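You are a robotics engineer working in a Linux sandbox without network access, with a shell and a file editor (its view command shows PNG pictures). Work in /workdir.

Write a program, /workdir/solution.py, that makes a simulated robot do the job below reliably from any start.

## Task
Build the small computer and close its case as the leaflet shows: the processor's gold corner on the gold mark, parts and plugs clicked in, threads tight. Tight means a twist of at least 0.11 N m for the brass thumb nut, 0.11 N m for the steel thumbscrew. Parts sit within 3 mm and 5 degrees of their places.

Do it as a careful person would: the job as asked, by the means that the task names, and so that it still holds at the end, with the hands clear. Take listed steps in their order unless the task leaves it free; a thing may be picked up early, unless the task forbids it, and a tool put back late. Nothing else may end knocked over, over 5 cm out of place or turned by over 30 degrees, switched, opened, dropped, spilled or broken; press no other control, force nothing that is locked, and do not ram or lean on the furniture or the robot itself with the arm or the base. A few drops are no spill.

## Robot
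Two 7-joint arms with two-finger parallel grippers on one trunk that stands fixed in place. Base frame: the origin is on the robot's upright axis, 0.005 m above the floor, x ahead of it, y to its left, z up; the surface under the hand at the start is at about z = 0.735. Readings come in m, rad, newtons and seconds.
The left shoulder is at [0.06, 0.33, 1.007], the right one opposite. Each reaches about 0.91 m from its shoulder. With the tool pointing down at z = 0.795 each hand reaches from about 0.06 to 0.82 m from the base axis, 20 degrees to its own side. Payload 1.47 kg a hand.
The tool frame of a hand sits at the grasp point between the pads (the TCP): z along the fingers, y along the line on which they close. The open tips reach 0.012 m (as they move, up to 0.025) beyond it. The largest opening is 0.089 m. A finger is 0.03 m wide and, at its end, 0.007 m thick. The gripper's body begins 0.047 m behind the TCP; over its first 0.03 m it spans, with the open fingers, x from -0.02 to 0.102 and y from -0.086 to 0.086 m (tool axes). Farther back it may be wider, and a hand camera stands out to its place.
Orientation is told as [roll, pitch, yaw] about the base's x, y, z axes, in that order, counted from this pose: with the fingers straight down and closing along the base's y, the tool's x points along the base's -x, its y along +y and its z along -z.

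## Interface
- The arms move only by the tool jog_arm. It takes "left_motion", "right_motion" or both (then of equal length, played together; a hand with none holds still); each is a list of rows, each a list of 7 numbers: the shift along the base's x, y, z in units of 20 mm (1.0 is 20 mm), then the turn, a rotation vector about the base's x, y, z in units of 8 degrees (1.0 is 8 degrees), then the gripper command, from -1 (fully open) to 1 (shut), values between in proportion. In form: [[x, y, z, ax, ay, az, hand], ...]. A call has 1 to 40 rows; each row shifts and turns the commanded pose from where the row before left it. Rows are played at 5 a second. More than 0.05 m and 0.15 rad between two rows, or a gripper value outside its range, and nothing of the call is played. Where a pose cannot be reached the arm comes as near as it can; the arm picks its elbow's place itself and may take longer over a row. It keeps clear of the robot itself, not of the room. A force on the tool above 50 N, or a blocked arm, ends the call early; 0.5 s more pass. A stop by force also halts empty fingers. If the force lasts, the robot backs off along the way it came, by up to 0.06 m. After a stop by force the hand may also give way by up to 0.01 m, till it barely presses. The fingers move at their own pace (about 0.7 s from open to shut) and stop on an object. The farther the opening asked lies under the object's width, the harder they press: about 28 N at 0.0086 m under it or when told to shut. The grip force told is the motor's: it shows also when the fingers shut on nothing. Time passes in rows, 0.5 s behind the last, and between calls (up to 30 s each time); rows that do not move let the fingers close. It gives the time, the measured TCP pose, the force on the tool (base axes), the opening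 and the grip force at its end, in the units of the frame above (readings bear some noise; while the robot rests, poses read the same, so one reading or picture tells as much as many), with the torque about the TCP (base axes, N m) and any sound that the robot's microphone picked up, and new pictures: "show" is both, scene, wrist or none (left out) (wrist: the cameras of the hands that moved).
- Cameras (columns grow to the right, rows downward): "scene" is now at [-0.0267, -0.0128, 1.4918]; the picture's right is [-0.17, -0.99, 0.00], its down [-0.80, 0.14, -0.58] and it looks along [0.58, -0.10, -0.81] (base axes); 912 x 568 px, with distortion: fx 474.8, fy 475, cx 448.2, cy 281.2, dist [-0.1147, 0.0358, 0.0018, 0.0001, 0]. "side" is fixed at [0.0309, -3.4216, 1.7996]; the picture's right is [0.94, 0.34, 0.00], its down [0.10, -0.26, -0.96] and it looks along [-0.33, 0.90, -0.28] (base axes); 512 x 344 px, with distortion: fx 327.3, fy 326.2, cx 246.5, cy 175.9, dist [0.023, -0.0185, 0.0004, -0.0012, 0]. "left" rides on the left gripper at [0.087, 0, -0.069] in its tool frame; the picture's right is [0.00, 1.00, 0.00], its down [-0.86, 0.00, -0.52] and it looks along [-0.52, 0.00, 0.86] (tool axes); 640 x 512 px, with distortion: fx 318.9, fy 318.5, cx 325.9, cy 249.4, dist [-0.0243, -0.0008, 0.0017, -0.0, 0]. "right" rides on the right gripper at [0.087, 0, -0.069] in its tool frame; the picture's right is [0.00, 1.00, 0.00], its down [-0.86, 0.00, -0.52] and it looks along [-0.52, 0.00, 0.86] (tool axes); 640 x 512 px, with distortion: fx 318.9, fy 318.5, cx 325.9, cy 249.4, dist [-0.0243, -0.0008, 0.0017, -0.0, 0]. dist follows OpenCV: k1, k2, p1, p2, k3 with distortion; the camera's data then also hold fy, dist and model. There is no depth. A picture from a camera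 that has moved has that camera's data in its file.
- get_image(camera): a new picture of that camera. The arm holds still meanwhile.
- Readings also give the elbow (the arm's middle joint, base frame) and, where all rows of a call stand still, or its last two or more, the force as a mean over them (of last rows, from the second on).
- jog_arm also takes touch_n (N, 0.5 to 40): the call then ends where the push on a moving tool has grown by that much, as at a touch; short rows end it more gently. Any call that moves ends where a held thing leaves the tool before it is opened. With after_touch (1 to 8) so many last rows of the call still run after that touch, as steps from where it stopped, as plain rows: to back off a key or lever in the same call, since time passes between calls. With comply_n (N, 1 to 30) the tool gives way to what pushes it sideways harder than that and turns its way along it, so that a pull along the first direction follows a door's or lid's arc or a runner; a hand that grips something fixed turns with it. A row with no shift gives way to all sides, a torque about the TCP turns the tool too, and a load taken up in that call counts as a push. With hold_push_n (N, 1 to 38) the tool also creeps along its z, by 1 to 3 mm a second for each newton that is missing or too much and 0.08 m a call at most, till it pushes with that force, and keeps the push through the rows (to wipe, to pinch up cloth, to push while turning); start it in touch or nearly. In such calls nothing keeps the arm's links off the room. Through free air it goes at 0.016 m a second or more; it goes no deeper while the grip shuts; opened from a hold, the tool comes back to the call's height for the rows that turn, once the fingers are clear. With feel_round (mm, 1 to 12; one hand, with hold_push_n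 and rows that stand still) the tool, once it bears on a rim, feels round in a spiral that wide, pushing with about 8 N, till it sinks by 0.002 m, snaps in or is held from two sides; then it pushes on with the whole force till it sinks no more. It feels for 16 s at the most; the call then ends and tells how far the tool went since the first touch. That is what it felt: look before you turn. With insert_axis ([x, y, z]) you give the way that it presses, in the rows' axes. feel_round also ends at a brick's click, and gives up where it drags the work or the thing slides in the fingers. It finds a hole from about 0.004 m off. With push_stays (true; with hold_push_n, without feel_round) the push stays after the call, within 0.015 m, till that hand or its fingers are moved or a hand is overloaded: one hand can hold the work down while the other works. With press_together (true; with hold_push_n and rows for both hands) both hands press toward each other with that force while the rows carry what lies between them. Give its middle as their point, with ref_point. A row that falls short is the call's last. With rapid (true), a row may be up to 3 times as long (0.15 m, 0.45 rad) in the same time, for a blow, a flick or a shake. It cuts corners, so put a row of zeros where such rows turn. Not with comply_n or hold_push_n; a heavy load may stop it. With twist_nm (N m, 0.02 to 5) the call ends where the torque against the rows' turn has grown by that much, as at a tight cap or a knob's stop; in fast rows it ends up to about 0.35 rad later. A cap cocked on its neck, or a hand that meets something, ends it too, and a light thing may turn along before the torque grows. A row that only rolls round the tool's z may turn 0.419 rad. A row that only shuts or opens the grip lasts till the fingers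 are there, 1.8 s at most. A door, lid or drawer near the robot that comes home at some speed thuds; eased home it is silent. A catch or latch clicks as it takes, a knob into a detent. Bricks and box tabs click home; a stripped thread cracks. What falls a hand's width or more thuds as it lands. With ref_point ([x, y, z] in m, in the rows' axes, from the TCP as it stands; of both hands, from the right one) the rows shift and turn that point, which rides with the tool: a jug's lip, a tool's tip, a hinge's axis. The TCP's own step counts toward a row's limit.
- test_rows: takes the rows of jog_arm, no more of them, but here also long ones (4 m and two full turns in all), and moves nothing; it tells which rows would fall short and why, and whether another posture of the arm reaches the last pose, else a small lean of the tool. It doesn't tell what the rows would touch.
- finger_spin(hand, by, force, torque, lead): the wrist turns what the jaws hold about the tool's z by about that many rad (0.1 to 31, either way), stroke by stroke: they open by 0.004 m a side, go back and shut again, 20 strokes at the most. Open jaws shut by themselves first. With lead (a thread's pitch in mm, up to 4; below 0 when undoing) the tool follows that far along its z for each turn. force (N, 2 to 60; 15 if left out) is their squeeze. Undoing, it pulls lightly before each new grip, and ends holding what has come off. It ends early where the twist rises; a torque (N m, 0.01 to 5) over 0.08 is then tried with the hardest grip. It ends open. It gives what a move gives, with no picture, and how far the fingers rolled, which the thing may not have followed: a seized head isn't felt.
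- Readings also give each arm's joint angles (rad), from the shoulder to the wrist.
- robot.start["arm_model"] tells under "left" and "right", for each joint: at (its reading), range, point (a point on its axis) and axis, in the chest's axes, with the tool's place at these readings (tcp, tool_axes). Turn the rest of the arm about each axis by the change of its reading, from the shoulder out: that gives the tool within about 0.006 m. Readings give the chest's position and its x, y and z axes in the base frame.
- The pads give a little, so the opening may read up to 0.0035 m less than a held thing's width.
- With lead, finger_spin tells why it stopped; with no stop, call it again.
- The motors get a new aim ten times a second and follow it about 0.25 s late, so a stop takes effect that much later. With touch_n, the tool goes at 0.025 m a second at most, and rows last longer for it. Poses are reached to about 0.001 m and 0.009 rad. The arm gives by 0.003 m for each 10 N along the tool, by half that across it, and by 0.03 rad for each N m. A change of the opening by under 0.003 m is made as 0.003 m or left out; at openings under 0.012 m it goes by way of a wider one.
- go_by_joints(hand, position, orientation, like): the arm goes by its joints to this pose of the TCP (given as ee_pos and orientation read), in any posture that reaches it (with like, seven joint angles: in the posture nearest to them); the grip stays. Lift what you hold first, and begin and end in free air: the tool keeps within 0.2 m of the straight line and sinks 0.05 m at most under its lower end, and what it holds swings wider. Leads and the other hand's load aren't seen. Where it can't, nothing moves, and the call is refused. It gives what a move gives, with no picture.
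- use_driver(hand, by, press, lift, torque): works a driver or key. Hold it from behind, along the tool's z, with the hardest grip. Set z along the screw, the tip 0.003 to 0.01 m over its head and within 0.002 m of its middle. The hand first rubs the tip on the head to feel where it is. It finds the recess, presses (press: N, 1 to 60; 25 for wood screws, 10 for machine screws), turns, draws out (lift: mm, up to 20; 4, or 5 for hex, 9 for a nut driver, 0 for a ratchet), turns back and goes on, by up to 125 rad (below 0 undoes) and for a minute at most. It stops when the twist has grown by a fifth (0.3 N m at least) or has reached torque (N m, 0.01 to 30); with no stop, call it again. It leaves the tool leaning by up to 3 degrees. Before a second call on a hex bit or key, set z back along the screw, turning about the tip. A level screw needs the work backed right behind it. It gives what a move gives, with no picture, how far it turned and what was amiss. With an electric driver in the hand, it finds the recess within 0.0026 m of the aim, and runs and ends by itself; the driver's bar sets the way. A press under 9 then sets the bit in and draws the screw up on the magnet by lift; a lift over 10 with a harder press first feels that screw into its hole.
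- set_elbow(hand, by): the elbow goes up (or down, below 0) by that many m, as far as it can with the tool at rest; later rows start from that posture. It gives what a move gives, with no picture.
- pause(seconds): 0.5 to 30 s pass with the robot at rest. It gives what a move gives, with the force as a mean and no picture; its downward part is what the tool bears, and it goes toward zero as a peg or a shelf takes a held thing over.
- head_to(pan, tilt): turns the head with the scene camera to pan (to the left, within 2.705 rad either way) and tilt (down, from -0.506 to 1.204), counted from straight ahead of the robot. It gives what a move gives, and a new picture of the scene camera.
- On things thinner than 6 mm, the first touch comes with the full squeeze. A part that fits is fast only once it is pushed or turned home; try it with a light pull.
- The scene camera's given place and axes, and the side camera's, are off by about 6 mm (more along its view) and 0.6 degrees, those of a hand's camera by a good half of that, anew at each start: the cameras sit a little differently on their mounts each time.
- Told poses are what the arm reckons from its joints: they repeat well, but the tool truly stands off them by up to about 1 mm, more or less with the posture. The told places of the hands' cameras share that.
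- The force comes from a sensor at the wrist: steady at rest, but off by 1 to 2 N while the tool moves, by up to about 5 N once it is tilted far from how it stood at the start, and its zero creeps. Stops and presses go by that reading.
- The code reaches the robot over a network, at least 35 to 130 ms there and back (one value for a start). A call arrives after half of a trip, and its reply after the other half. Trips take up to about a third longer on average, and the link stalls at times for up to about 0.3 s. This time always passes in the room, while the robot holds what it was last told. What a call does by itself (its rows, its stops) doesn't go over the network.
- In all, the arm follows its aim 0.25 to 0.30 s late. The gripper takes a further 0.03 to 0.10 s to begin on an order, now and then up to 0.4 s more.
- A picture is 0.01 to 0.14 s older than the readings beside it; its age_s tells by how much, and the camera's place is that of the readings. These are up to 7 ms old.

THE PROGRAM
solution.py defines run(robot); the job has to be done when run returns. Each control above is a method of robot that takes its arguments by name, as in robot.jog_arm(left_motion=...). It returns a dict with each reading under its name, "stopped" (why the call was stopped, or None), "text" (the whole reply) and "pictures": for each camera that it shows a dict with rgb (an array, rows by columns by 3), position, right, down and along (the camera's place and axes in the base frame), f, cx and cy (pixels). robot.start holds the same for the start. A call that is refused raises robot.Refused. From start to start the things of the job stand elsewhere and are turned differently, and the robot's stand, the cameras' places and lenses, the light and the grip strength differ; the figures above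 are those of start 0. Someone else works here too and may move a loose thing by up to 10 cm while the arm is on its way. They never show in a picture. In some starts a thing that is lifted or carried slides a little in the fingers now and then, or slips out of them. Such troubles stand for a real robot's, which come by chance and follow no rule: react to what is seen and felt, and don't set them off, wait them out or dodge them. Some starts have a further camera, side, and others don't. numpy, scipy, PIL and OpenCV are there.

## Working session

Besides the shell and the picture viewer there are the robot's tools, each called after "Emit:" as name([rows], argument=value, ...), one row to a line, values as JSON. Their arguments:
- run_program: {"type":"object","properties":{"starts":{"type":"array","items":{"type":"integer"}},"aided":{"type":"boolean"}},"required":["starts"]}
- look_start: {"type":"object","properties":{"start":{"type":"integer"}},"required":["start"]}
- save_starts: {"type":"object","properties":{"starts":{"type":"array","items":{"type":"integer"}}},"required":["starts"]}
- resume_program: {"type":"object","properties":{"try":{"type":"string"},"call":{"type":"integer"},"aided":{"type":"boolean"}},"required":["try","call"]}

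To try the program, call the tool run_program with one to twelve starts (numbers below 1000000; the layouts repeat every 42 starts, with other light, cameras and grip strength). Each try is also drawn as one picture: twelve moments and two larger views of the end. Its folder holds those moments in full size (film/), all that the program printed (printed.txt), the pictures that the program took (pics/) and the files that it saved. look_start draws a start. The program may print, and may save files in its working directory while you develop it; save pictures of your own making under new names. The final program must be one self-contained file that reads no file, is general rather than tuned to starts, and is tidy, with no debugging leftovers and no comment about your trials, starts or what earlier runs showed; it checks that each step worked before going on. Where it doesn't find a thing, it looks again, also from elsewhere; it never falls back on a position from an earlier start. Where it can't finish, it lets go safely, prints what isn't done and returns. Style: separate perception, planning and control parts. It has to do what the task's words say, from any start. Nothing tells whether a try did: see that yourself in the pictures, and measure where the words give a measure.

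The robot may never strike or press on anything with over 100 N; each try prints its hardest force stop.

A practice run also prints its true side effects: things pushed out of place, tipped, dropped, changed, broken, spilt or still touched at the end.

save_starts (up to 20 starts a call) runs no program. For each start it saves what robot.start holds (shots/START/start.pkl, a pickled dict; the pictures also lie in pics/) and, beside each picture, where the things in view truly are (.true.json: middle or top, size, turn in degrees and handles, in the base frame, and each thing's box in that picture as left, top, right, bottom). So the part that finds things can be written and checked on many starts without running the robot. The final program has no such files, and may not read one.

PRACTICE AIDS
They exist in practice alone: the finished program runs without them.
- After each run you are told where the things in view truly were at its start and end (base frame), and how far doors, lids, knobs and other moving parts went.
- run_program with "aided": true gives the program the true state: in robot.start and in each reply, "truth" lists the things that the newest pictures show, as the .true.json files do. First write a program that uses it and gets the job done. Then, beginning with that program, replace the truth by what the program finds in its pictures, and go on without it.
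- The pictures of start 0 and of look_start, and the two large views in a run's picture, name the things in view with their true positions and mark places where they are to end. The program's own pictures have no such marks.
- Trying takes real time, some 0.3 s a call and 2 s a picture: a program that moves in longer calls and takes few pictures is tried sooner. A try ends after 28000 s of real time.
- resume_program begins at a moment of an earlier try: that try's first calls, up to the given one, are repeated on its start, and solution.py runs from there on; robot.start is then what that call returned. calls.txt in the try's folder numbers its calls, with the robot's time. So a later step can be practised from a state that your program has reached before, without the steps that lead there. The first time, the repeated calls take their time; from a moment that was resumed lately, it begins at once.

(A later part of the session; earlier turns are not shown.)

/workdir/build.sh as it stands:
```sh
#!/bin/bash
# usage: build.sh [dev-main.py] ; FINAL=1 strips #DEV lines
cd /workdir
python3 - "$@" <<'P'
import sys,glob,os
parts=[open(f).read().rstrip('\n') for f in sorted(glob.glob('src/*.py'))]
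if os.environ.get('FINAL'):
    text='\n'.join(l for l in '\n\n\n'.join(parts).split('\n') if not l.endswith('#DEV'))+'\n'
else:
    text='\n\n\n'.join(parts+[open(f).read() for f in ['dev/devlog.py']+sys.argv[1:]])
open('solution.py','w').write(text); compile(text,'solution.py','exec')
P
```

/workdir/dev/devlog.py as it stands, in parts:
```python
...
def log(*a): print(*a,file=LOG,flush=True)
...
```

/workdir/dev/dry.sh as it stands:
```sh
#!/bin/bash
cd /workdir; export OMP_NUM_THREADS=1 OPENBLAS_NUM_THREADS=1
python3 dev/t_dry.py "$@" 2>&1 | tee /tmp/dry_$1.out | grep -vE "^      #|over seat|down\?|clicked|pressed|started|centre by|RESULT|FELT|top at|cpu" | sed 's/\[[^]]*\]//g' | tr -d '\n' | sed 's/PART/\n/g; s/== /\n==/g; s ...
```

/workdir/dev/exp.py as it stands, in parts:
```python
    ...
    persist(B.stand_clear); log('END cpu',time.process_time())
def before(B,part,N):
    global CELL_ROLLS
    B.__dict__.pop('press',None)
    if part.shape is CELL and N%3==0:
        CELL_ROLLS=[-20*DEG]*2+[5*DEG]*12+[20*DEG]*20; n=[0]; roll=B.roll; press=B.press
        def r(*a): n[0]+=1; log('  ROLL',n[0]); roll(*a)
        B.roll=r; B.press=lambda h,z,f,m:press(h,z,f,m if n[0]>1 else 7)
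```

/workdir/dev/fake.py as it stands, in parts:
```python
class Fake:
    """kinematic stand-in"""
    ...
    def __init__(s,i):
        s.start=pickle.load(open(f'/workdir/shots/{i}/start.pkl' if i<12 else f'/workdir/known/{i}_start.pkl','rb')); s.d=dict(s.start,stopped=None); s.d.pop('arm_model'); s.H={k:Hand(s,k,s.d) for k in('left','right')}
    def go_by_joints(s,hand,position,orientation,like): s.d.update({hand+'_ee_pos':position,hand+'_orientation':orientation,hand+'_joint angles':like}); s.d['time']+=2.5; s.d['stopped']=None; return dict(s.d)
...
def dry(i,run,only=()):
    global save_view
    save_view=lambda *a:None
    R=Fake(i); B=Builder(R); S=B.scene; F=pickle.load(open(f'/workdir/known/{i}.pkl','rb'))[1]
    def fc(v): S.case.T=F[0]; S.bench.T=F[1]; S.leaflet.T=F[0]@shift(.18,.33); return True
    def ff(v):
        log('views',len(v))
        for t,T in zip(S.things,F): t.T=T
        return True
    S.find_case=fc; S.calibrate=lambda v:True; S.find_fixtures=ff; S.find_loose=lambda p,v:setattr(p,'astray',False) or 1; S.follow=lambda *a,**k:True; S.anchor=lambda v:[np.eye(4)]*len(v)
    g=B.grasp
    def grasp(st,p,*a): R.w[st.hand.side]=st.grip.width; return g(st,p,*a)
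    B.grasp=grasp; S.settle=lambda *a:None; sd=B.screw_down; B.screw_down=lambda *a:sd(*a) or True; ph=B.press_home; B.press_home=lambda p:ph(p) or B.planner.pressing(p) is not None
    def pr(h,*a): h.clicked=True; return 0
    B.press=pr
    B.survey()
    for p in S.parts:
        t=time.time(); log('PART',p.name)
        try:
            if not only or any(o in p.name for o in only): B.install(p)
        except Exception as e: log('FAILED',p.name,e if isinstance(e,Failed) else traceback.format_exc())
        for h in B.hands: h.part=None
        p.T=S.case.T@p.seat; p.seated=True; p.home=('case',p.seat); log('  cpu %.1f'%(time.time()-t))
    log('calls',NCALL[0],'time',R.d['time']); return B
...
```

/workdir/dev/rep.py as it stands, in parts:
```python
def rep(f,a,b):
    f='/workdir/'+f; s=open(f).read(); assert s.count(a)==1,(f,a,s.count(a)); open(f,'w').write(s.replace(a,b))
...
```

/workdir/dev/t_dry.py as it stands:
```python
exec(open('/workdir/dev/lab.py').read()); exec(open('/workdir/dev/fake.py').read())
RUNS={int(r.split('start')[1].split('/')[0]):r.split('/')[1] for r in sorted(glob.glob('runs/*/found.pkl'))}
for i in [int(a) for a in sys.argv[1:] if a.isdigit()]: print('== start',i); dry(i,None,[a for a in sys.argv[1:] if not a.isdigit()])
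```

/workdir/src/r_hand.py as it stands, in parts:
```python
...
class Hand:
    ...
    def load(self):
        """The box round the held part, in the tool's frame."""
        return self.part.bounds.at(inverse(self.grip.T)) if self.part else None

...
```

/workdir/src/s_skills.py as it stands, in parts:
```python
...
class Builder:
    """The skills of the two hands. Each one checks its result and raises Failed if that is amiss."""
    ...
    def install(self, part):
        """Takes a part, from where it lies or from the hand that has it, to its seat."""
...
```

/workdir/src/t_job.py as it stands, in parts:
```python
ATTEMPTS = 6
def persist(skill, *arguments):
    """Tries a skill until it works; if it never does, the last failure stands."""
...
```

```bash
cd /workdir && python3 - <<'P'
s=open('dev/exp.py').read()
s=s[:s.index('def before')]+"def before(B,part,N): pass\n"
open('dev/exp.py','w').write(s)
P
cat dev/lab.py | head -30; ./build.sh dev/exp.py && (dev/dry.sh 0 1 2 3 4 5 6 7 8 9 10 > /tmp/a.txt & dev/dry.sh 11 12 13 14 15 16 17 18 19 20 21 > /tmp/b.txt; wait); cat /tmp/a.txt /tmp/b.txt | grep -E "==|FAILED|set aside" | cut -c1-200
```

```text
import glob,os,sys,pickle,time
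os.makedirs('/tmp/t',exist_ok=True); os.chdir('/tmp/t')
for _f in sorted(glob.glob('/workdir/src/*.py'))+['/workdir/dev/devlog.py']: exec(compile(open(_f).read(),_f,'exec'))
os.chdir('/workdir'); sys.path.insert(0,'/workdir/dev')
from tools import mont
np.set_printoptions(precision=2,suppress=True,linewidth=200,legacy='1.25')
log=print
def load_view(f,mounts=None):
    d=pickle.load(open(f,'rb')); v=View.__new__(View); v.__dict__.update(d); v.blinds=Shape(*d['blinds']); v.mount=np.eye(4) if mounts is None else mounts[v.side]; v.name=os.path.basename(f)[2:-4]; v.n=int(v.name.split('_')[0]); return v
def load_run(run,mounts=None,pat='*'):
    return sorted((load_view(f,mounts) for f in glob.glob(f'/workdir/runs/{run}/v_{pat}.pkl')),key=lambda v:v.n)
def gam(im,g=0.7): return (255*(im/255.)**g).astype(np.uint8)
def upright(v,im):
    d=v.T[2,:2] if v.T[2,2]>-0.95 else v.T[0,:2]
    if abs(d[1])>abs(d[0]): return np.ascontiguousarray(im if d[1]<0 else im[::-1,::-1])
    return np.ascontiguousarray(np.rot90(im,1 if d[0]>0 else -1))
def onz(v,uv,z):
    n=cv2.undistortPoints(np.array(uv,float).reshape(-1,1,2),v.K,v.dist).reshape(-1,2); r=np.c_[n,np.ones(len(n))]@v.T[:3,:3].T
    return v.eye+r*((z-v.eye[2])/r[:,2])[:,None]
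def overlay(v,S,scenery,scale=3,g=0.7,crop=None,pad=8,size=None,dots=True):
    e=Edges(v,S,scenery,2.5)
    if not len(e.points): crop=crop or (0,0,640,512)
    x0,y0,x1,y1=crop or (*np.maximum(e.pixels.min(0)-pad,0).astype(int),*(e.pixels.max(0)+pad).astype(int))
    if size: scale=size/max(x1-x0,y1-y0)
    im=cv2.resize(gam(v.rgb[y0:y1,x0:x1,::-1],g),None,fx=scale,fy=scale,interpolation=cv2.INTER_CUBIC)
    if len(e.points) and dots:
        pl,st=peaks(e.response(3)); ok=(st*(abs(pl)<0.8)).max(1)>0.4
        for q,o in zip((e.pixels-(x0,y0)+.5)*scale-.5,ok): cv2.circle(im,tuple((q*8).astype(int)),7 if scale>1.5 else 3,(255,255,0) if o else (255,0,255),-1,cv2.LINE_8,3)
    return upright(v,im)
Still running in the background as job /tmp/bash_jobs.1000/6c44f08f6d99 (pid 9066).
```

```bash
cd /workdir; cat /tmp/a.txt /tmp/b.txt | grep -E "==|FAILED|set aside" | cut -c1-220; grep -h "^calls" /tmp/dry_0.out /tmp/dry_11.out | tr '\n' ' '
```

```text
==start 0views 18
==start 1views 18
 clock cell pick left 0 cost 0.07 width 3.2 open 21.1 FAILED clock cell the left arm has no free way
==start 2views 18
==start 3views 18
==start 4views 18
 case fanFAILED case fan the fingers have no room to take the case fan
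 right thumbscrew pick right 20 cost 10.14 width 18.0 open 35.9 hand over 16 cost 7.76 + 1.01 FAILED right thumbscrew the right arm has no free waycalls 2681 time 891.400000000024
==start 5views 18
 left thumbscrewFAILED left thumbscrew the fingers have no room to take the left thumbscrew
==start 6views 18
==start 7views 18
 data plug pick right 7 cost 6.83 width 15.7 open 19.9 hand over 0 cost 4.21 + 0.00 FAILED data plug the left arm has no free way
==start 8views 18
==start 9views 18
 hood pick left 20 cost 9.73 width 18.0 open 22.3 set aside pick right 1 cost 1.25 width 17.4 open 35.3 seat cost 0.17 open 35.3 
 right thumbscrewFAILED right thumbscrew the fingers have no room to take the right thumbscrewcalls 5312 time 1023.9000000000349
==start 10views 18
 power plug pick right 6 cost 7.60 width 29.3 open 42.0 hand over 0 cost 5.05 + 0.00 FAILED power plug the left arm has no free way
==start 11views 18
 hood pick left 17 cost 0.03 width 3.5 open 21.4 set aside pick right 0 cost 0.75 width 17.4 open 35.3 seat cost 0.17 open 35.3 
==start 12Traceback (most recent call last): File "/workdir/dev/t_dry.py", line 3, in <module> for i in if a.isdigit()]: print('
==start',i); dry(i,None, if not a.isdigit()]) ~~~^^^^^^^^^^^^^^^^^^^^^^^^^^^^^^^^^^^^^^^^^^^^^^^^^^^^^ File "<string>", line 34, in dry File "/workdir/src/s_skills.py", line 99, in survey if
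calls 538 time 990.8000000000341 calls 1062 time 968.600000000033 calls 1640 time 1071.800000000041 calls 2201 time 1034.100000000037 calls 2681 time 891.400000000024 calls 3171 time 908.6000000000265 calls 3719 time 1017.0000000000355 calls 4245 time 981.6000000000319 calls 4767 time 949.6000000000314 calls 5312 time 1023.9000000000349 calls 5838 time 955.20000000003 calls 573 time 1052.900000000036 
```

```bash
cd /workdir; tail -22 /tmp/dry_11.out | cut -c1-200; cat src/k_kinematics.py
```

```text
  File "<string>", line 34, in dry
  File "/workdir/src/s_skills.py", line 99, in survey
    if not any(scene.find_case(self.view_from_above(left, np.array((x, y, BENCH_HEIGHT)), 0.45))
           ~~~^^^^^^^^^^^^^^^^^^^^^^^^^^^^^^^^^^^^^^^^^^^^^^^^^^^^^^^^^^^^^^^^^^^^^^^^^^^^^^^^^^
               for x, y in ((0.52, 0.05), (0.6, -0.05), (0.42, 0), (0.55, 0.15))):
               ^^^^^^^^^^^^^^^^^^^^^^^^^^^^^^^^^^^^^^^^^^^^^^^^^^^^^^^^^^^^^^^^^^
  File "/workdir/src/s_skills.py", line 99, in <genexpr>
    if not any(scene.find_case(self.view_from_above(left, np.array((x, y, BENCH_HEIGHT)), 0.45))
                               ~~~~~~~~~~~~~~~~~~~~^^^^^^^^^^^^^^^^^^^^^^^^^^^^^^^^^^^^^^^^^^^^
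  File "/workdir/src/s_skills.py", line 74, in view_from_above
    return self.view_from(hand, target, sights)
           ~~~~~~~~~~~~~~^^^^^^^^^^^^^^^^^^^^^^
  File "/workdir/src/s_skills.py", line 69, in view_from
    return [self.look(hand)] if route else []
            ~~~~~~~~~^^^^^^
  File "/workdir/src/s_skills.py", line 18, in look
    return hand.look(self.planner.partner(hand))
           ~~~~~~~~~^^^^^^^^^^^^^^^^^^^^^^^^^^^^
  File "/workdir/src/r_hand.py", line 153, in look
    picture = self.robot.get_image(camera=self.side)["pictures"][self.side]
              ~~~~~~~~~~~~~~~~~~~~~~~~~~~~~~~~~~~~~~^^^^^^^^^^^^
KeyError: 'pictures'
# ======================================================================================
# Planning: postures, paths, grasps and viewpoints
# ======================================================================================

TIGHTEST_FOLD = 2.85  # of the elbow: beyond it the wrist meets the arm's own foot
JOINT_STIFFNESS = np.array((1200, 1200, 800, 800, 800, 640, 640))
TOOL_GIVE = np.diag((0.17 * MM, 0.17 * MM, 0.3 * MM, 0.028, 0.028, 0.028))


class Kinematics:
    """Closed-form kinematics of one arm, built from the model that the robot tells."""

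    def __init__(self, model, chest):
        self.at = np.array(model["at"])
        self.low, self.high = np.array(model["range"]).T
        self.high[3] = TIGHTEST_FOLD
        self.points = apply(chest, model["point"])
        self.axes = unit(np.array(model["axis"]) @ chest[:3, :3].T)
        tool_axes = Rotation.from_matrix(np.array(model["tool_axes"]).T).as_matrix()
        self.tool = chest @ pose(tool_axes, model["tcp"])
        shoulder, upper, elbow, wrist, flange = self.points[[0, 2, 3, 4, 6]]
        hinge, ahead, across = self.axes[3], self.axes[4] * np.sign(self.axes[4] @ (wrist - elbow)), self.axes[5]
        balls = [(2, elbow, 0.06), (4, wrist, 0.055), (1, shoulder - 0.07 * self.axes[1], 0.065),
                 (2, (shoulder + upper) / 2, 0.065), (3, elbow + 0.095 * hinge, 0.06),
                 (3, wrist - 0.27 * ahead + 0.07 * hinge, 0.055), (4, wrist + 0.035 * across, 0.055),
                 (4, wrist - 0.085 * ahead + 0.035 * across, 0.05), (5, wrist - 0.02 * across, 0.055),
                 (5, flange - self.axes[6] * ((flange - wrist) @ self.axes[6]), 0.055), (5, flange, 0.05)]
        balls += [(3, wrist - back * ahead, 0.055) for back in (0.12, 0.18, 0.25)]
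        self.ball_links, self.ball_places, self.ball_radii = (np.array(column) for column in zip(*balls))
        self.shoulder = shoulder

    def forward(self, joints):
        """Tool poses and the places of the balls that stand for the arm, for an array of postures."""
        angles = np.atleast_2d(joints) - self.at
        T, places = np.eye(4), np.zeros((len(angles), len(self.ball_links), 3))
        for link, (axis, point, angle) in enumerate(zip(self.axes, self.points, angles.T)):
            step = np.tile(np.eye(4), (len(angles), 1, 1))
            step[:, :3, :3] = axis_rotations(axis, angle)
            step[:, :3, 3] = point - step[:, :3, :3] @ point
            T = T @ step
            places[:, self.ball_links == link] = apply(T, self.ball_places[self.ball_links == link])
        return T @ self.tool, places

    def give(self, joints):
        """How far the tool is shifted and turned by each newton that pushes on it."""
        T, *nudged = self.forward(joints + 1e-4 * np.eye(8, 7, -1))[0]
        J = np.array([step_between(T, other) for other in nudged]).T / 1e-4
        return (J / JOINT_STIFFNESS @ J.T + TOOL_GIVE)[:, :3]

    @staticmethod
    def _two_turns(first, second, v, w, branch):
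        """Angles a, b with rot(first, a) rot(second, b) v = w for square axes (NaN if none)."""
        along_first, along_second = w @ first, v @ second
        with np.errstate(invalid="ignore"):
            across = branch * np.sqrt(np.sum(v * v, -1) - along_first ** 2 - along_second ** 2 + 1e-9)
        middle = np.outer(along_first, first) + np.outer(along_second, second) \
            + np.outer(across, np.cross(first, second))
        return angle_about(first, middle, w), angle_about(second, v, middle)

    def postures(self, T, count=150):
        """All postures within the joints' ranges that reach T, sampled along the last joint."""
        S, E, W, F = self.points[[0, 3, 4, 6]]
        a = self.axes
        t7 = np.tile(np.linspace(self.low[6], self.high[6], count) - self.at[6], 4)
        wrist_branch, shoulder_branch = np.repeat([[1, 1, -1, -1], [1, -1, 1, -1]], count, axis=1)
        G = T @ inverse(self.tool)
        R6 = G[:3, :3] @ axis_rotations(a[6], -t7)
        reach = S - apply(G, F) - R6 @ (W - F)
        upper, fore = np.linalg.norm(S - E), np.linalg.norm(W - E)
        bend = angle_about(a[3], S - E, W - E)
        with np.errstate(invalid="ignore"):
            t4 = np.sign(bend) * np.arccos((upper ** 2 + fore ** 2 - np.sum(reach ** 2, 1)) / (2 * upper * fore)) - bend
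        t5, t6 = self._two_turns(a[4], a[5], np.einsum("nji,nj->ni", R6, reach),
                                 axis_rotations(a[3], -t4) @ (S - E) + E - W, wrist_branch)
        R3 = R6 @ axis_rotations(a[5], -t6) @ axis_rotations(a[4], -t5) @ axis_rotations(a[3], -t4)
        t1, t2 = self._two_turns(a[0], a[1], np.tile(a[2], (len(t7), 1)), R3 @ a[2], shoulder_branch)
        t3 = angle_about(a[2], a[1], axis_rotations(a[1], -t2) @ axis_rotations(a[0], -t1) @ R3 @ a[1])
        middle = (self.low + self.high) / 2
        joints = middle + wrap(np.stack([t1, t2, t3, t4, t5, t6, t7], 1) + self.at - middle)
        return joints[self.margin(joints) > 0]

    def margin(self, joints):
        """How far each posture is from the nearest end of a joint's range."""
        return np.minimum(joints - self.low, self.high - joints).min(-1)

    def swivel(self, places):
        """How far the elbow is swung from straight up, about the line from shoulder to wrist."""
        elbow, line = places[:, 0] - self.shoulder, unit(places[:, 1] - self.shoulder)
        side = unit(np.cross(Z, line))
        return np.arctan2(np.sum(elbow * side, 1), np.sum(elbow * np.cross(line, side), 1))
```

```bash
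cd /workdir; python3 - <<'P'
exec(open('/workdir/dev/rep.py').read())
rep('dev/fake.py',"s.d.pop('arm_model');","s.d.pop('arm_model'); s.d['pictures']=pickle.load(open('/workdir/shots/0/start.pkl','rb'))['pictures'];")
rep('dev/fake.py',"B.install(p)\n","persist(B.install,p)\n")
rep('dev/fake.py',"log('FAILED',p.name,","log('GAVEUP',p.name,")
rep('dev/fake.py',"    global save_view\n    save_view=lambda *a:None\n    R=Fake(i); B=Builder(R); S=B.scene; F=","    global save_view,ATTEMPTS\n    save_view=lambda *a:None; ATTEMPTS=3\n    R=Fake(i); B=Builder(R); S=B.scene; F=")
P
cat dev/rep.py; sed -i 's/==|pick|FAILED/==|pick|FAILED|GAVEUP/; s/W:-190/W:-400/' dev/dry.sh
(dev/dry.sh 12 13 14 15 16 > /tmp/a.txt & dev/dry.sh 17 18 19 20 21 > /tmp/b.txt; wait); cat /tmp/a.txt /tmp/b.txt | grep -E "==|FAILED|set aside|GAVEUP" | cut -c1-300
```

```text
def rep(f,a,b):
    f='/workdir/'+f; s=open(f).read(); assert s.count(a)==1,(f,a,s.count(a)); open(f,'w').write(s.replace(a,b))
def between(f,a,b,new):
    f='/workdir/'+f; s=open(f).read(); assert s.count(a)==1,(f,a,s.count(a)); i=s.index(a); j=s.index(b,i+1) if b else len(s); open(f,'w').write(s[:i]+new+s[j:])
==start 12views 18
 hood pick left 20 cost 7.61 width 18.0 open 35.9 set aside pick right 1 cost 1.28 width 17.4 open 35.3 seat cost 0.16 open 35.3 
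 right thumbscrewFAILED Failed: the fingers have no room to take the right thumbscrewFAILED Failed: the fingers have no room to take the right thumbscrewFAILED Failed: the fingers have no room to take the right thumbscrewGAVEUP right thumbscrew the fingers have no room to take the right thumbscrewca
==start 13views 18
==start 14views 18
 case fan pick left 6 cost 3.72 width 60.0 open 77.9 hand over 3 cost 3.71 + 0.57 GAVEUP case fan Traceback (most recent call last): File "<string>", line 38, in dry File "/workdir/src/t_job.py", line 8, in persist return skill(*arguments) File "/workdir/src/s_skills.py", line 417, in install self.h
 hood pick right 20 cost 8.09 width 13.7 open 19.9 set aside pick right 0 cost 1.13 width 17.4 open 35.3 seat cost 0.17 open 35.3 
==start 15views 18
==start 16views 18
==start 17views 18
==start 18views 18
 hood pick right 20 cost 8.15 width 13.7 open 19.9 set aside return self.go(hand, goal @ hand.grip.T, *then) R jog p err F w 27.7 pick right 1 cost 2.59 width 17.4 open 35.3 seat cost 0.17 open 35.3 
==start 19views 18
==start 20views 18
 hood pick left 17 cost 2.43 width 3.5 open 7.8 set aside pick right 0 cost 1.23 width 17.4 open 35.3 seat cost 0.17 open 35.3 
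==start 21views 18
```

```bash
cd /workdir; grep -A32 "GAVEUP case fan" /tmp/dry_12.out | grep -vE "^\s+[~^]+$" | cut -c1-170 | tail -18; grep -B12 -A6 "return self.go(hand, goal" /tmp/dry_17.out | cut -c1-170 | head -60
```

```text
ValueError: attempt to get argmin of an empty sequence

  cpu 2.1
PART data plug
  pick right 6 cost 6.61 width 15.7 open 19.9 [ 560.7 -227.2  817.1  180.    -0.    75.6]
      #1375 t=489.8 R jog  p [575.9 107.2 861.3] err [ 0. -0. -0.] F [0. 0. 0.] w 60.0  
      #1376 t=492.3 R go_  p [ 647.3 -132.8  978.4] err [0. 0. 0.] F [0. 0. 0.] w 60.0  
      #1377 t=494.8 R go_  p [ 560.7 -227.2  892.1] err [0. 0. 0.] F [0. 0. 0.] w 60.0  
      #1378 t=495.7 R jog  p [ 560.7 -227.2  872.1] err [0. 0. 0.] F [0. 0. 0.] w 60.0  
      #1379 t=496.4 R jog  p [ 560.7 -227.2  852.1] err [0. 0. 0.] F [0. 0. 0.] w 20.0  
      #1380 t=498.9 R jog {'touch_n': 6} p [ 560.7 -227.2  817.1] err [0. 0. 0.] F [0. 0. 0.] w 20.0  
      #1381 t=499.6 R jog  p [ 560.7 -227.2  817.1] err [0. 0. 0.] F [0. 0. 0.] w 15.7  
      #1382 t=500.7 R jog  p [ 560.7 -227.2  827.1] err [0. 0. 0.] F [0. 0. 0.] w 15.7  
  hand over 1 cost 3.87 + 0.00 [ 509.8 -182.3  830.7  180.   -35.    75.6] [ 512.3 -132.3  837.1  125.    -0.   -14.4]
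      #1383 t=503.2 L go_  p [ 400.  340. 1130.] err [0. 0. 0.] F [0. 0. 0.] w 72.0  
      #1384 t=505.1 R jog {'touch_n': 7} p [ 509.8 -182.3  830.7] err [0. 0. 0.] F [0. 0. 0.] w 15.7  
      #1385 t=505.8 L jog  p [ 400.  340. 1130.] err [0. 0. 0.] F [0. 0. 0.] w 60.0  
      #1386 t=508.3 L go_  p [513.9 -45.  896.6] err [0. 0. 0.] F [0. 0. 0.] w 60.0  
      #1022 t=802.7 R jog  p [ 370.5 -127.2  822.2] err [0. 0. 0.] F [0. 0. 0.] w 29.3  
      #1023 t=803.4 R jog  p [ 373.3 -134.9  804. ] err [0. 0. 0.] F [0. 0. 0.] w 19.9  
      #1024 t=805.9 R jog {'touch_n': 6} p [ 378.2 -148.4  772.1] err [ 0.  0. -0.] F [0. 0. 0.] w 19.9  
      #1025 t=806.6 R jog  p [ 378.2 -148.4  772.1] err [ 0.  0. -0.] F [0. 0. 0.] w 13.7  
      #1026 t=808.1 R jog  p [ 378.2 -148.4  802.1] err [0. 0. 0.] F [0. 0. 0.] w 13.7  
      #1027 t=809.0 R jog  p [ 378.2 -148.4  882.1] err [0. 0. 0.] F [0. 0. 0.] w 13.7  
  set aside [ 622.7 -355.4  772.1  180.   -24.2  -70. ]
      #1028 t=811.5 R go_  p [ 394.2 -231.7 1089.1] err [0. 0. 0.] F [0. 0. 0.] w 13.7  
      #1029 t=814.0 R go_  p [ 622.7 -355.5  847.1] err [0. 0. 0.] F [0. 0. 0.] w 13.7  
      #1030 t=815.1 R jog  p [ 622.7 -355.4  787.1] err [0. 0. 0.] F [0. 0. 0.] w 13.7  
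      #1031 t=819.6 R jog {'touch_n': 2.5} p [ 622.7 -355.4  757.1] err [0. 0. 0.] F [0. 0. 0.] w 13.7  
      #1032 t=820.3/workdir/src/s_skills.py:52: UserWarning: Gimbal lock detected. Setting third angle to zero since it is not possible to uniquely determine all angles.
  return self.go(hand, goal @ hand.grip.T, *then)
 R jog  p [ 622.7 -355.4  757.1] err [0. 0. 0.] F [0. 0. 0.] w 27.7  
      #1033 t=822.2 R jog  p [ 615.  -334.2  807.2] err [0. 0. 0.] F [0. 0. 0.] w 27.7  
  pick right 1 cost 2.59 width 17.4 open 35.3 [ 392.9 -521.4  885.7  180.     0.    79.2]
      #1034 t=822.9 R jog  p [ 615.  -334.2  837.2] err [0. 0. 0.] F [0. 0. 0.] w 27.7  
      #1035 t=823.6 R jog  p [ 615.  -334.2  837.2] err [0. 0. 0.] F [0. 0. 0.] w 35.3  
      #1036 t=826.1 R go_  p [ 614.9 -334.3  907.2] err [0. 0. 0.] F [0. 0. 0.] w 35.3  
```

```bash
cd /workdir; cat src/c0_gripper.py src/c1_shapes.py; cat dev/map.py
```

```text
BLACK, DARK, GREY, STEEL, WHITE = (22, 22, 22), (48, 48, 50), (135, 138, 148), (150, 150, 145), (215, 212, 200)
BOARD_GREEN, CARD_GREEN, RED, BLUE = (25, 70, 38), (30, 100, 50), (175, 35, 32), (35, 65, 150)
BRASS, ORANGE, BENCH_BLUE, ZINC = (175, 130, 45), (180, 100, 40), (125, 170, 205), (105, 108, 105)

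NICKEL, COPPER = (150, 142, 125), (105, 60, 20)
WIDEST = 0.0888
CAMERA_ON_TOOL = facing((-0.517, 0, 0.856), Y, (0.087, 0, -0.069))


def strut(a, b, thickness, width):
    """A link of the gripper between two points (y, z) in mm."""
    a, b = np.array(a), np.array(b)
    link = box(width, np.linalg.norm(b - a) + 0.8 * thickness, thickness, DARK, sharp=False)
    return moved(shift_mm(0, *(a + b) / 2) @ turn(X * np.arctan2(*(b - a)[::-1])), link)


def tip_reach(opening):
    """How far the finger tips stand beyond the TCP: they swing on links 55 mm long."""
    return np.sqrt(0.055 ** 2 - (opening / 2 - 0.009) ** 2) - 0.0299


@functools.lru_cache(200)
def gripper_shape(opening):
    """The hand in its tool frame; the two pads come first."""
    h, t = opening / 2 / MM, tip_reach(opening) / MM
    pivot, knuckle, elbow = (h + 9.5, t - 45), (h + 26, t - 60), (48 + h - h * h / 170, -42 - 0.2 * h - h * h / 125)
    finger = (box(31, (h, h + 6.8), (t - 39, t), DARK, sharp=False)
              + box(17, (h + 6, h + 13), (t - 42, t - 6), DARK, sharp=False)
              + strut(pivot, knuckle, 14, 17) + strut(knuckle, elbow, 12, 14) + strut(pivot, (20, -76), 13, 27))
    body = (box((-24, 31), 102, (-75, -48), WHITE, sharp=False) + box(78, 106, (-150, -75), WHITE, sharp=False)
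            + rod(0, 0, (-250, -150), 90, WHITE, sharp=False))
    camera = box(29, 30, 29, DARK, sharp=False) + box((-70, 0), 14, 14, DARK, sharp=False)
    fingers = [solid for pair in zip(finger, moved(turn(Z * np.pi), finger)) for solid in pair]
    return Shape.of(fingers, body, moved(shift_mm(94, 0, -82) @ turn(Y * -31 * DEG), camera))
def spot(x, y, z, diameter, colour=BLACK):
    """A hole or print on a level face."""
    return rod(x, y, (z, z + 0.05), diameter, colour, hard=False)


def case_shape():
    """The open case with its board: x toward the rear wall, y to the left, z up from the bench."""
    frame = (box(235, (-171.4, 172.4), (0, 5), DARK, sharp=False) + box((115, 116.5), (-169, 170), (5, 122), GREY)
             + box((-113, -111), (-168.3, 169.5), (5, 28), GREY) + box((-111, 115), (167.5, 169.5), (5, 28), GREY)
             + box((-111, 115), (-168.3, -166.3), (5, 28), GREY) + box((-10, 115), (-162.8, -82.2), (5, 45.3), STEEL)
             + well(span(98.3, 26), span(28, 61), (46, 74), 1.8, BLACK))
    for x, y in SCREW_PLACES:
        frame += box((96, 115), span(y, 16), (111, 122), GREY) + spot(x, y, 122, 4.6)
    for x, y in BAY_PLACES:
        frame += well(span(x, 8.6), span(y, 71.6), (5, 48), 1.7, ZINC)
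    for x in (53.3, -21.2):
        frame += box(span(x, 12), (-81.5, -68.5), (5, 25.4), BLACK, sharp=False)
    for y in (146.5, 106.5):
        frame += box((106, 115), span(y, 15), (16, 24), GREY)
    board = box((-102, 110), (-61, 164.8), (14.4, 16), BOARD_GREEN) + box(span(-3, 48), span(54, 48), (16, 21.7), WHITE)
    for k, side in itertools.product(range(4), (-1, 1)):
        board += moved(shift_mm(-3, 54) @ turn(Z * k * np.pi / 2), box((20.6, 23.8), span(side * 16.5, 7), (21.7, 24.9), WHITE))
    for x, y in STUD_PLACES:
        board += rod(x, y, (16, 28), 9, STEEL) + rod(x, y, (28, 40.6), 4, STEEL)
    for x in np.linspace(-28, 26, 7):
        board += rod(x, 94, (16, 23.4), 6.1, STEEL)
    for y in (2, -22):
        board += box(span(-3, 138.4), span(y, 6.5), (16, 22), BLACK)
        board += box(span(-70, 8), span(y, 6.4), (22, 33.3), WHITE) + box(span(64, 8), span(y, 6.4), (22, 33.3), WHITE)
    for y, top in (((50, 68), 42.5), ((28, 44), 33.4), ((6, 22), 44.3), ((-32, -2), 29.3)):
        board += box((86, 115), y, (16, top), STEEL)
    board += (well(span(-60, 32.8), span(130, 32.8), (16, 20.3), 1.9, BLACK) + box(span(-60, 22), span(130, 22), (16, 17), STEEL)
              + well(span(-85.8, 3.8), span(77, 20.8), (16, 23.7), 1.6, BLACK)
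              + well(span(22, 50.8), span(-49, 9.8), (16, 23.4), 1.7, WHITE) + well(span(-60, 14.6), span(-50, 5.4), (16, 23), 1.5, RED)
              + well(span(60, 36.4), span(151, 3), (16, 24.3), 2.2, WHITE) + well(span(60, 22.4), span(111, 3), (16, 24.3), 2.2, WHITE))
    return Shape.of(frame, board)


def tray_shape():
    """The tray, from the middle of the processor's stand; its block has holes for nuts and screws."""
    return Shape.of(box(44, (-277, 33), (0, 4), GREY), box(30, (-272, -97), (4, TRAY_TOP), GREY), box(29, 29, (4, 16), GREY),
                    well(span(0, 4), span(-57, 21), (4, 13.5), 2.8, GREY),
                    *(spot(0, y, TRAY_TOP, 9) for y in NUT_HOLES), *(spot(0, y, TRAY_TOP, 4.2) for y in SCREW_HOLES))


def card_rack_shape():
    solids = box(152, (-92, 86), (0, 4), GREY)
    for y in (63, 25):
        solids += box(100, span(y, 8), (4, 9), GREY, sharp=False)
    for y in (-14, -60):
        solids += box((-54, 48), span(y, 8), (4, 13), GREY, sharp=False) + box((-54, -45), span(y, 8), (4, 25), GREY, sharp=False)
    return Shape.of(solids)


def card_shape(colour, port_colour, tab):
    return Shape.of(box((-51.5, 50.6), 1.6, (8.5, 64.3), colour), box(span(-2, tab), 1.6, (0, 8.5), BRASS, sharp=False),
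                    box((50.6, 51.6), (-16, 2), (8, 76), STEEL), box((32.6, 50.6), (-13.8, -0.8), (16, 56), port_colour),
                    box(span(-13.5, 16.2), (-2.3, -0.8), span(38, 16), BLACK))


def fan_shape():
    """The case fan, upright, with the struts of its hub toward +x."""
    face = spot(0, 0, 12.5, 56.6, (40, 65, 100)) + rod(0, 0, (12.5, 12.6), 25.2, WHITE, hard=False)
    for x, y in itertools.product((-25, 25), repeat=2):
        face += spot(x, y, 12.5, 4.1, DARK)
    struts = box(57, 3.4, (12.5, 12.6), WHITE, hard=False) + box(3.4, 57, (12.5, 12.6), WHITE, hard=False)
    return Shape.of(box(25, 60, (0, 60), WHITE), moved(shift_mm(z=30) @ turn(Y * np.pi / 2), face + struts),
                    moved(shift_mm(z=30) @ turn(Y * -np.pi / 2), face))


def hood_shape():
    vents = [spot(x, y, 118.3, 5.3) for x in np.linspace(-64, 44, 13) for y in np.linspace(88, 142, 7)]
    handle = (70, 68, 62)
    return Shape.of(box(236, 346, (0, 118.3), DARK), box(span(-10, 17.4), 109, (140, 151.5), handle),
                    *(box(span(-10, 17.4), span(y, 11), (118.3, 140), handle) for y in (-49, 49)), *vents)


STUD_PLACES, SCREW_PLACES = ((41, 54), (-47, 54)), ((104, 80), (104, -79))
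BAY_PLACES = ((-32.2, -123), (-62.2, -123), (-92.2, -123))
TRAY_TOP, NUT_HOLES, SCREW_HOLES = 17, (-117, -162), (-207, -252)

CASE, TRAY, CARD_RACK, HOOD, FAN = case_shape(), tray_shape(), card_rack_shape(), hood_shape(), fan_shape()
CASE_BULK = Shape.of(box(235, 345, (0, 50), GREY), box((83, 117), 340, (0, 122), GREY), box((-40, 83), (-165, -50), (0, 85), GREY))
BENCH = Shape.of(box((0, 710), (-1247, 0), (-30, 0), BENCH_BLUE))
WALLS = Shape.of(box(4000, (22, 500), (-700, 1500), WHITE), box((720, 1200), 4000, (-700, 1500), WHITE))
TRUNK = Shape.of(box((-100, 200), 940, (700, 745), DARK), box((-160, 0), 150, (700, 1560), DARK))
LEAFLET = Shape.of(moved(turn(Y * 30 * DEG), box((0, 2), 420, (0, 297), WHITE)),
                   *(box((x, 150), 420, (0, 1.7 * x), GREY, sharp=False) for x in (25, 60, 100)))
FLOOR = Shape.of(box(9000, 9000, (-20, 0), (150, 140, 115), sharp=False))
DISK_RACK = Shape.of(box(116, 90, (0, 4), GREY), *(well(span(x, 8), span(0, 71.2), (4, 29.4), 2.7, GREY) for x in (-40, 0, 40)))
PROCESSOR = Shape.of(box(40, 40, (0, 1.9), CARD_GREEN), box(37, 37, (1.9, 4.8), (185, 182, 185)))
COOLER = Shape.of(box(58, 57, (3, 25.5), ZINC), box(58, 58, (25.5, 39.8), BLACK), box(36, 36, (0, 3), ORANGE, sharp=False),
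                  box(106, 16, (1.5, 3.2), STEEL), spot(44, 0, 3.2, 5), spot(-44, 0, 3.2, 5), spot(0, 0, 39.8, 22, DARK))
HEAT_SINK = Shape.of(box(32, 32, (0, 4), COPPER), *(box(32, span(y, 1.4), (4, 19.7), COPPER) for y in np.linspace(-15.3, 15.3, 8)))
NUT = Shape.of(rod(0, 0, (0, 38.6), 8, BRASS), rod(0, 0, (38.6, 48.8), 18, BRASS))
SCREW = Shape.of(rod(0, 0, (0, 8.3), 3.5, NICKEL), rod(0, 0, (8.3, 12), 10.5, NICKEL), rod(0, 0, (12, 22), 18, NICKEL))
CELL = Shape.of(moved(shift_mm(z=10) @ turn(Y * np.pi / 2), rod(0, 0, 3.2, 20, STEEL)))
MEMORY = Shape.of(box(133, 1.4, (0, 31.5), BOARD_GREEN), box(124, 6.8, (8, 34), BLUE))
SOUND_CARD, NETWORK_CARD = card_shape((140, 35, 35), BLACK, 21), card_shape(CARD_GREEN, STEEL, 35)
DISK = Shape.of(box(7, 70, (0, 100), DARK), box(7.1, 60, (27, 95.5), (175, 172, 165), hard=False))
POWER_PLUG = Shape.of(box(50, 9.2, (0, 7.2), BLACK), box(52, 10.6, (7.2, 29.3), DARK), rod(0, 0, (29.3, 37), 6.8, DARK))
DATA_PLUG = Shape.of(box(14, 4.9, (0, 7.2), BLACK), box(15.7, 7.6, (7.2, 29.3), RED), rod(0, 0, (29.3, 34.5), 6, RED))
# map.py starts... : top-down maps of known layouts (x up, y left)
exec(open('/workdir/dev/lab.py').read())
ims=[]
for i in sys.argv[1:]:
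    S=Scene(parts_in_order())
    for t,T in zip(S.things,pickle.load(open(f'known/{i}.pkl','rb'))[1]): t.T=T
    W=S.scenery()[1:]; im=np.full((360,660,3),255,np.uint8); C=W.corners().reshape(-1,8,3)
    for k in np.argsort(C[...,2].max(1)):
        h=cv2.convexHull((np.c_[.64-C[k,:,1],.92-C[k,:,0]]*500*8).astype(np.int32)); cv2.fillConvexPoly(im,h,W.colour[k][::-1].tolist(),cv2.LINE_AA,3)
    for p in S.parts[-2:]:
        if p.T is not None: cv2.circle(im,(int((.64-p.T[1,3])*500),int((.92-p.T[0,3])*500)),10,(255,0,255))
    cv2.putText(im,i,(3,15),0,.6,(0,0,255)); ims.append(im)
mont(ims,2,1)
```

```bash
cd /workdir; python3 dev/map.py 1 4 5 7 10 14; grep -A22 "GAVEUP case fan" /tmp/dry_12.out | grep -E "File|Error" | cut -c1-170;  grep -B12 "GAVEUP case fan" /tmp/dry_12.out | cut -c1-170
```

```text
  File "<string>", line 38, in dry
  File "/workdir/src/t_job.py", line 8, in persist
  File "/workdir/src/s_skills.py", line 417, in install
  File "/workdir/src/s_skills.py", line 246, in hand_over
  File "/workdir/src/r_hand.py", line 93, in jog
  File "/workdir/src/r_hand.py", line 66, in _call
  File "<string>", line 13, in jog_arm
ValueError: attempt to get argmin of an empty sequence
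      #1364 t=471.9 L jog  p [691.6 154.3 806.2] err [ 0.  0. -0.] F [0. 0. 0.] w 60.0  
  hand over 3 cost 3.71 + 0.57 [ 605.9  150.   851.4 -180.   -53.5 -125. ] [575.9 107.2 861.3 180.  -53.5  55. ]
      #1365 t=474.4 L go_  p [636.9 163.3 961.1] err [0. 0. 0.] F [0. 0. 0.] w 60.0  
      #1366 t=476.9 L go_  p [605.9 150.  851.4] err [0. 0. 0.] F [0. 0. 0.] w 60.0  
      #1367 t=477.6 R jog  p [ 400. -430. 1130.] err [0. 0. 0.] F [0. 0. 0.] w 78.0  
      #1368 t=480.1 R go_  p [ 627.6 -328.2 1024.1] err [0. 0. 0.] F [0. 0. 0.] w 78.0  
      #1369 t=482.6 R go_  p [525.2  34.8 926.7] err [0. 0. 0.] F [0. 0. 0.] w 78.0  
      #1370 t=483.7 R jog  p [559.8  84.2 882.1] err [0. 0. 0.] F [0. 0. 0.] w 78.0  
      #1371 t=484.4 R jog  p [559.8  84.2 882.1] err [0. 0. 0.] F [0. 0. 0.] w 78.0  
      #1372 t=486.9 R jog {'touch_n': 6} p [575.9 107.2 861.3] err [ 0. -0. -0.] F [0. 0. 0.] w 78.0  
      #1373 t=487.6 R jog  p [575.9 107.2 861.3] err [ 0. -0. -0.] F [0. 0. 0.] w 60.0  
      #1374 t=488.3 L jog  p [605.9 150.  851.4] err [0. 0. 0.] F [0. 0. 0.] w 72.0  
GAVEUP case fan Traceback (most recent call last):
```

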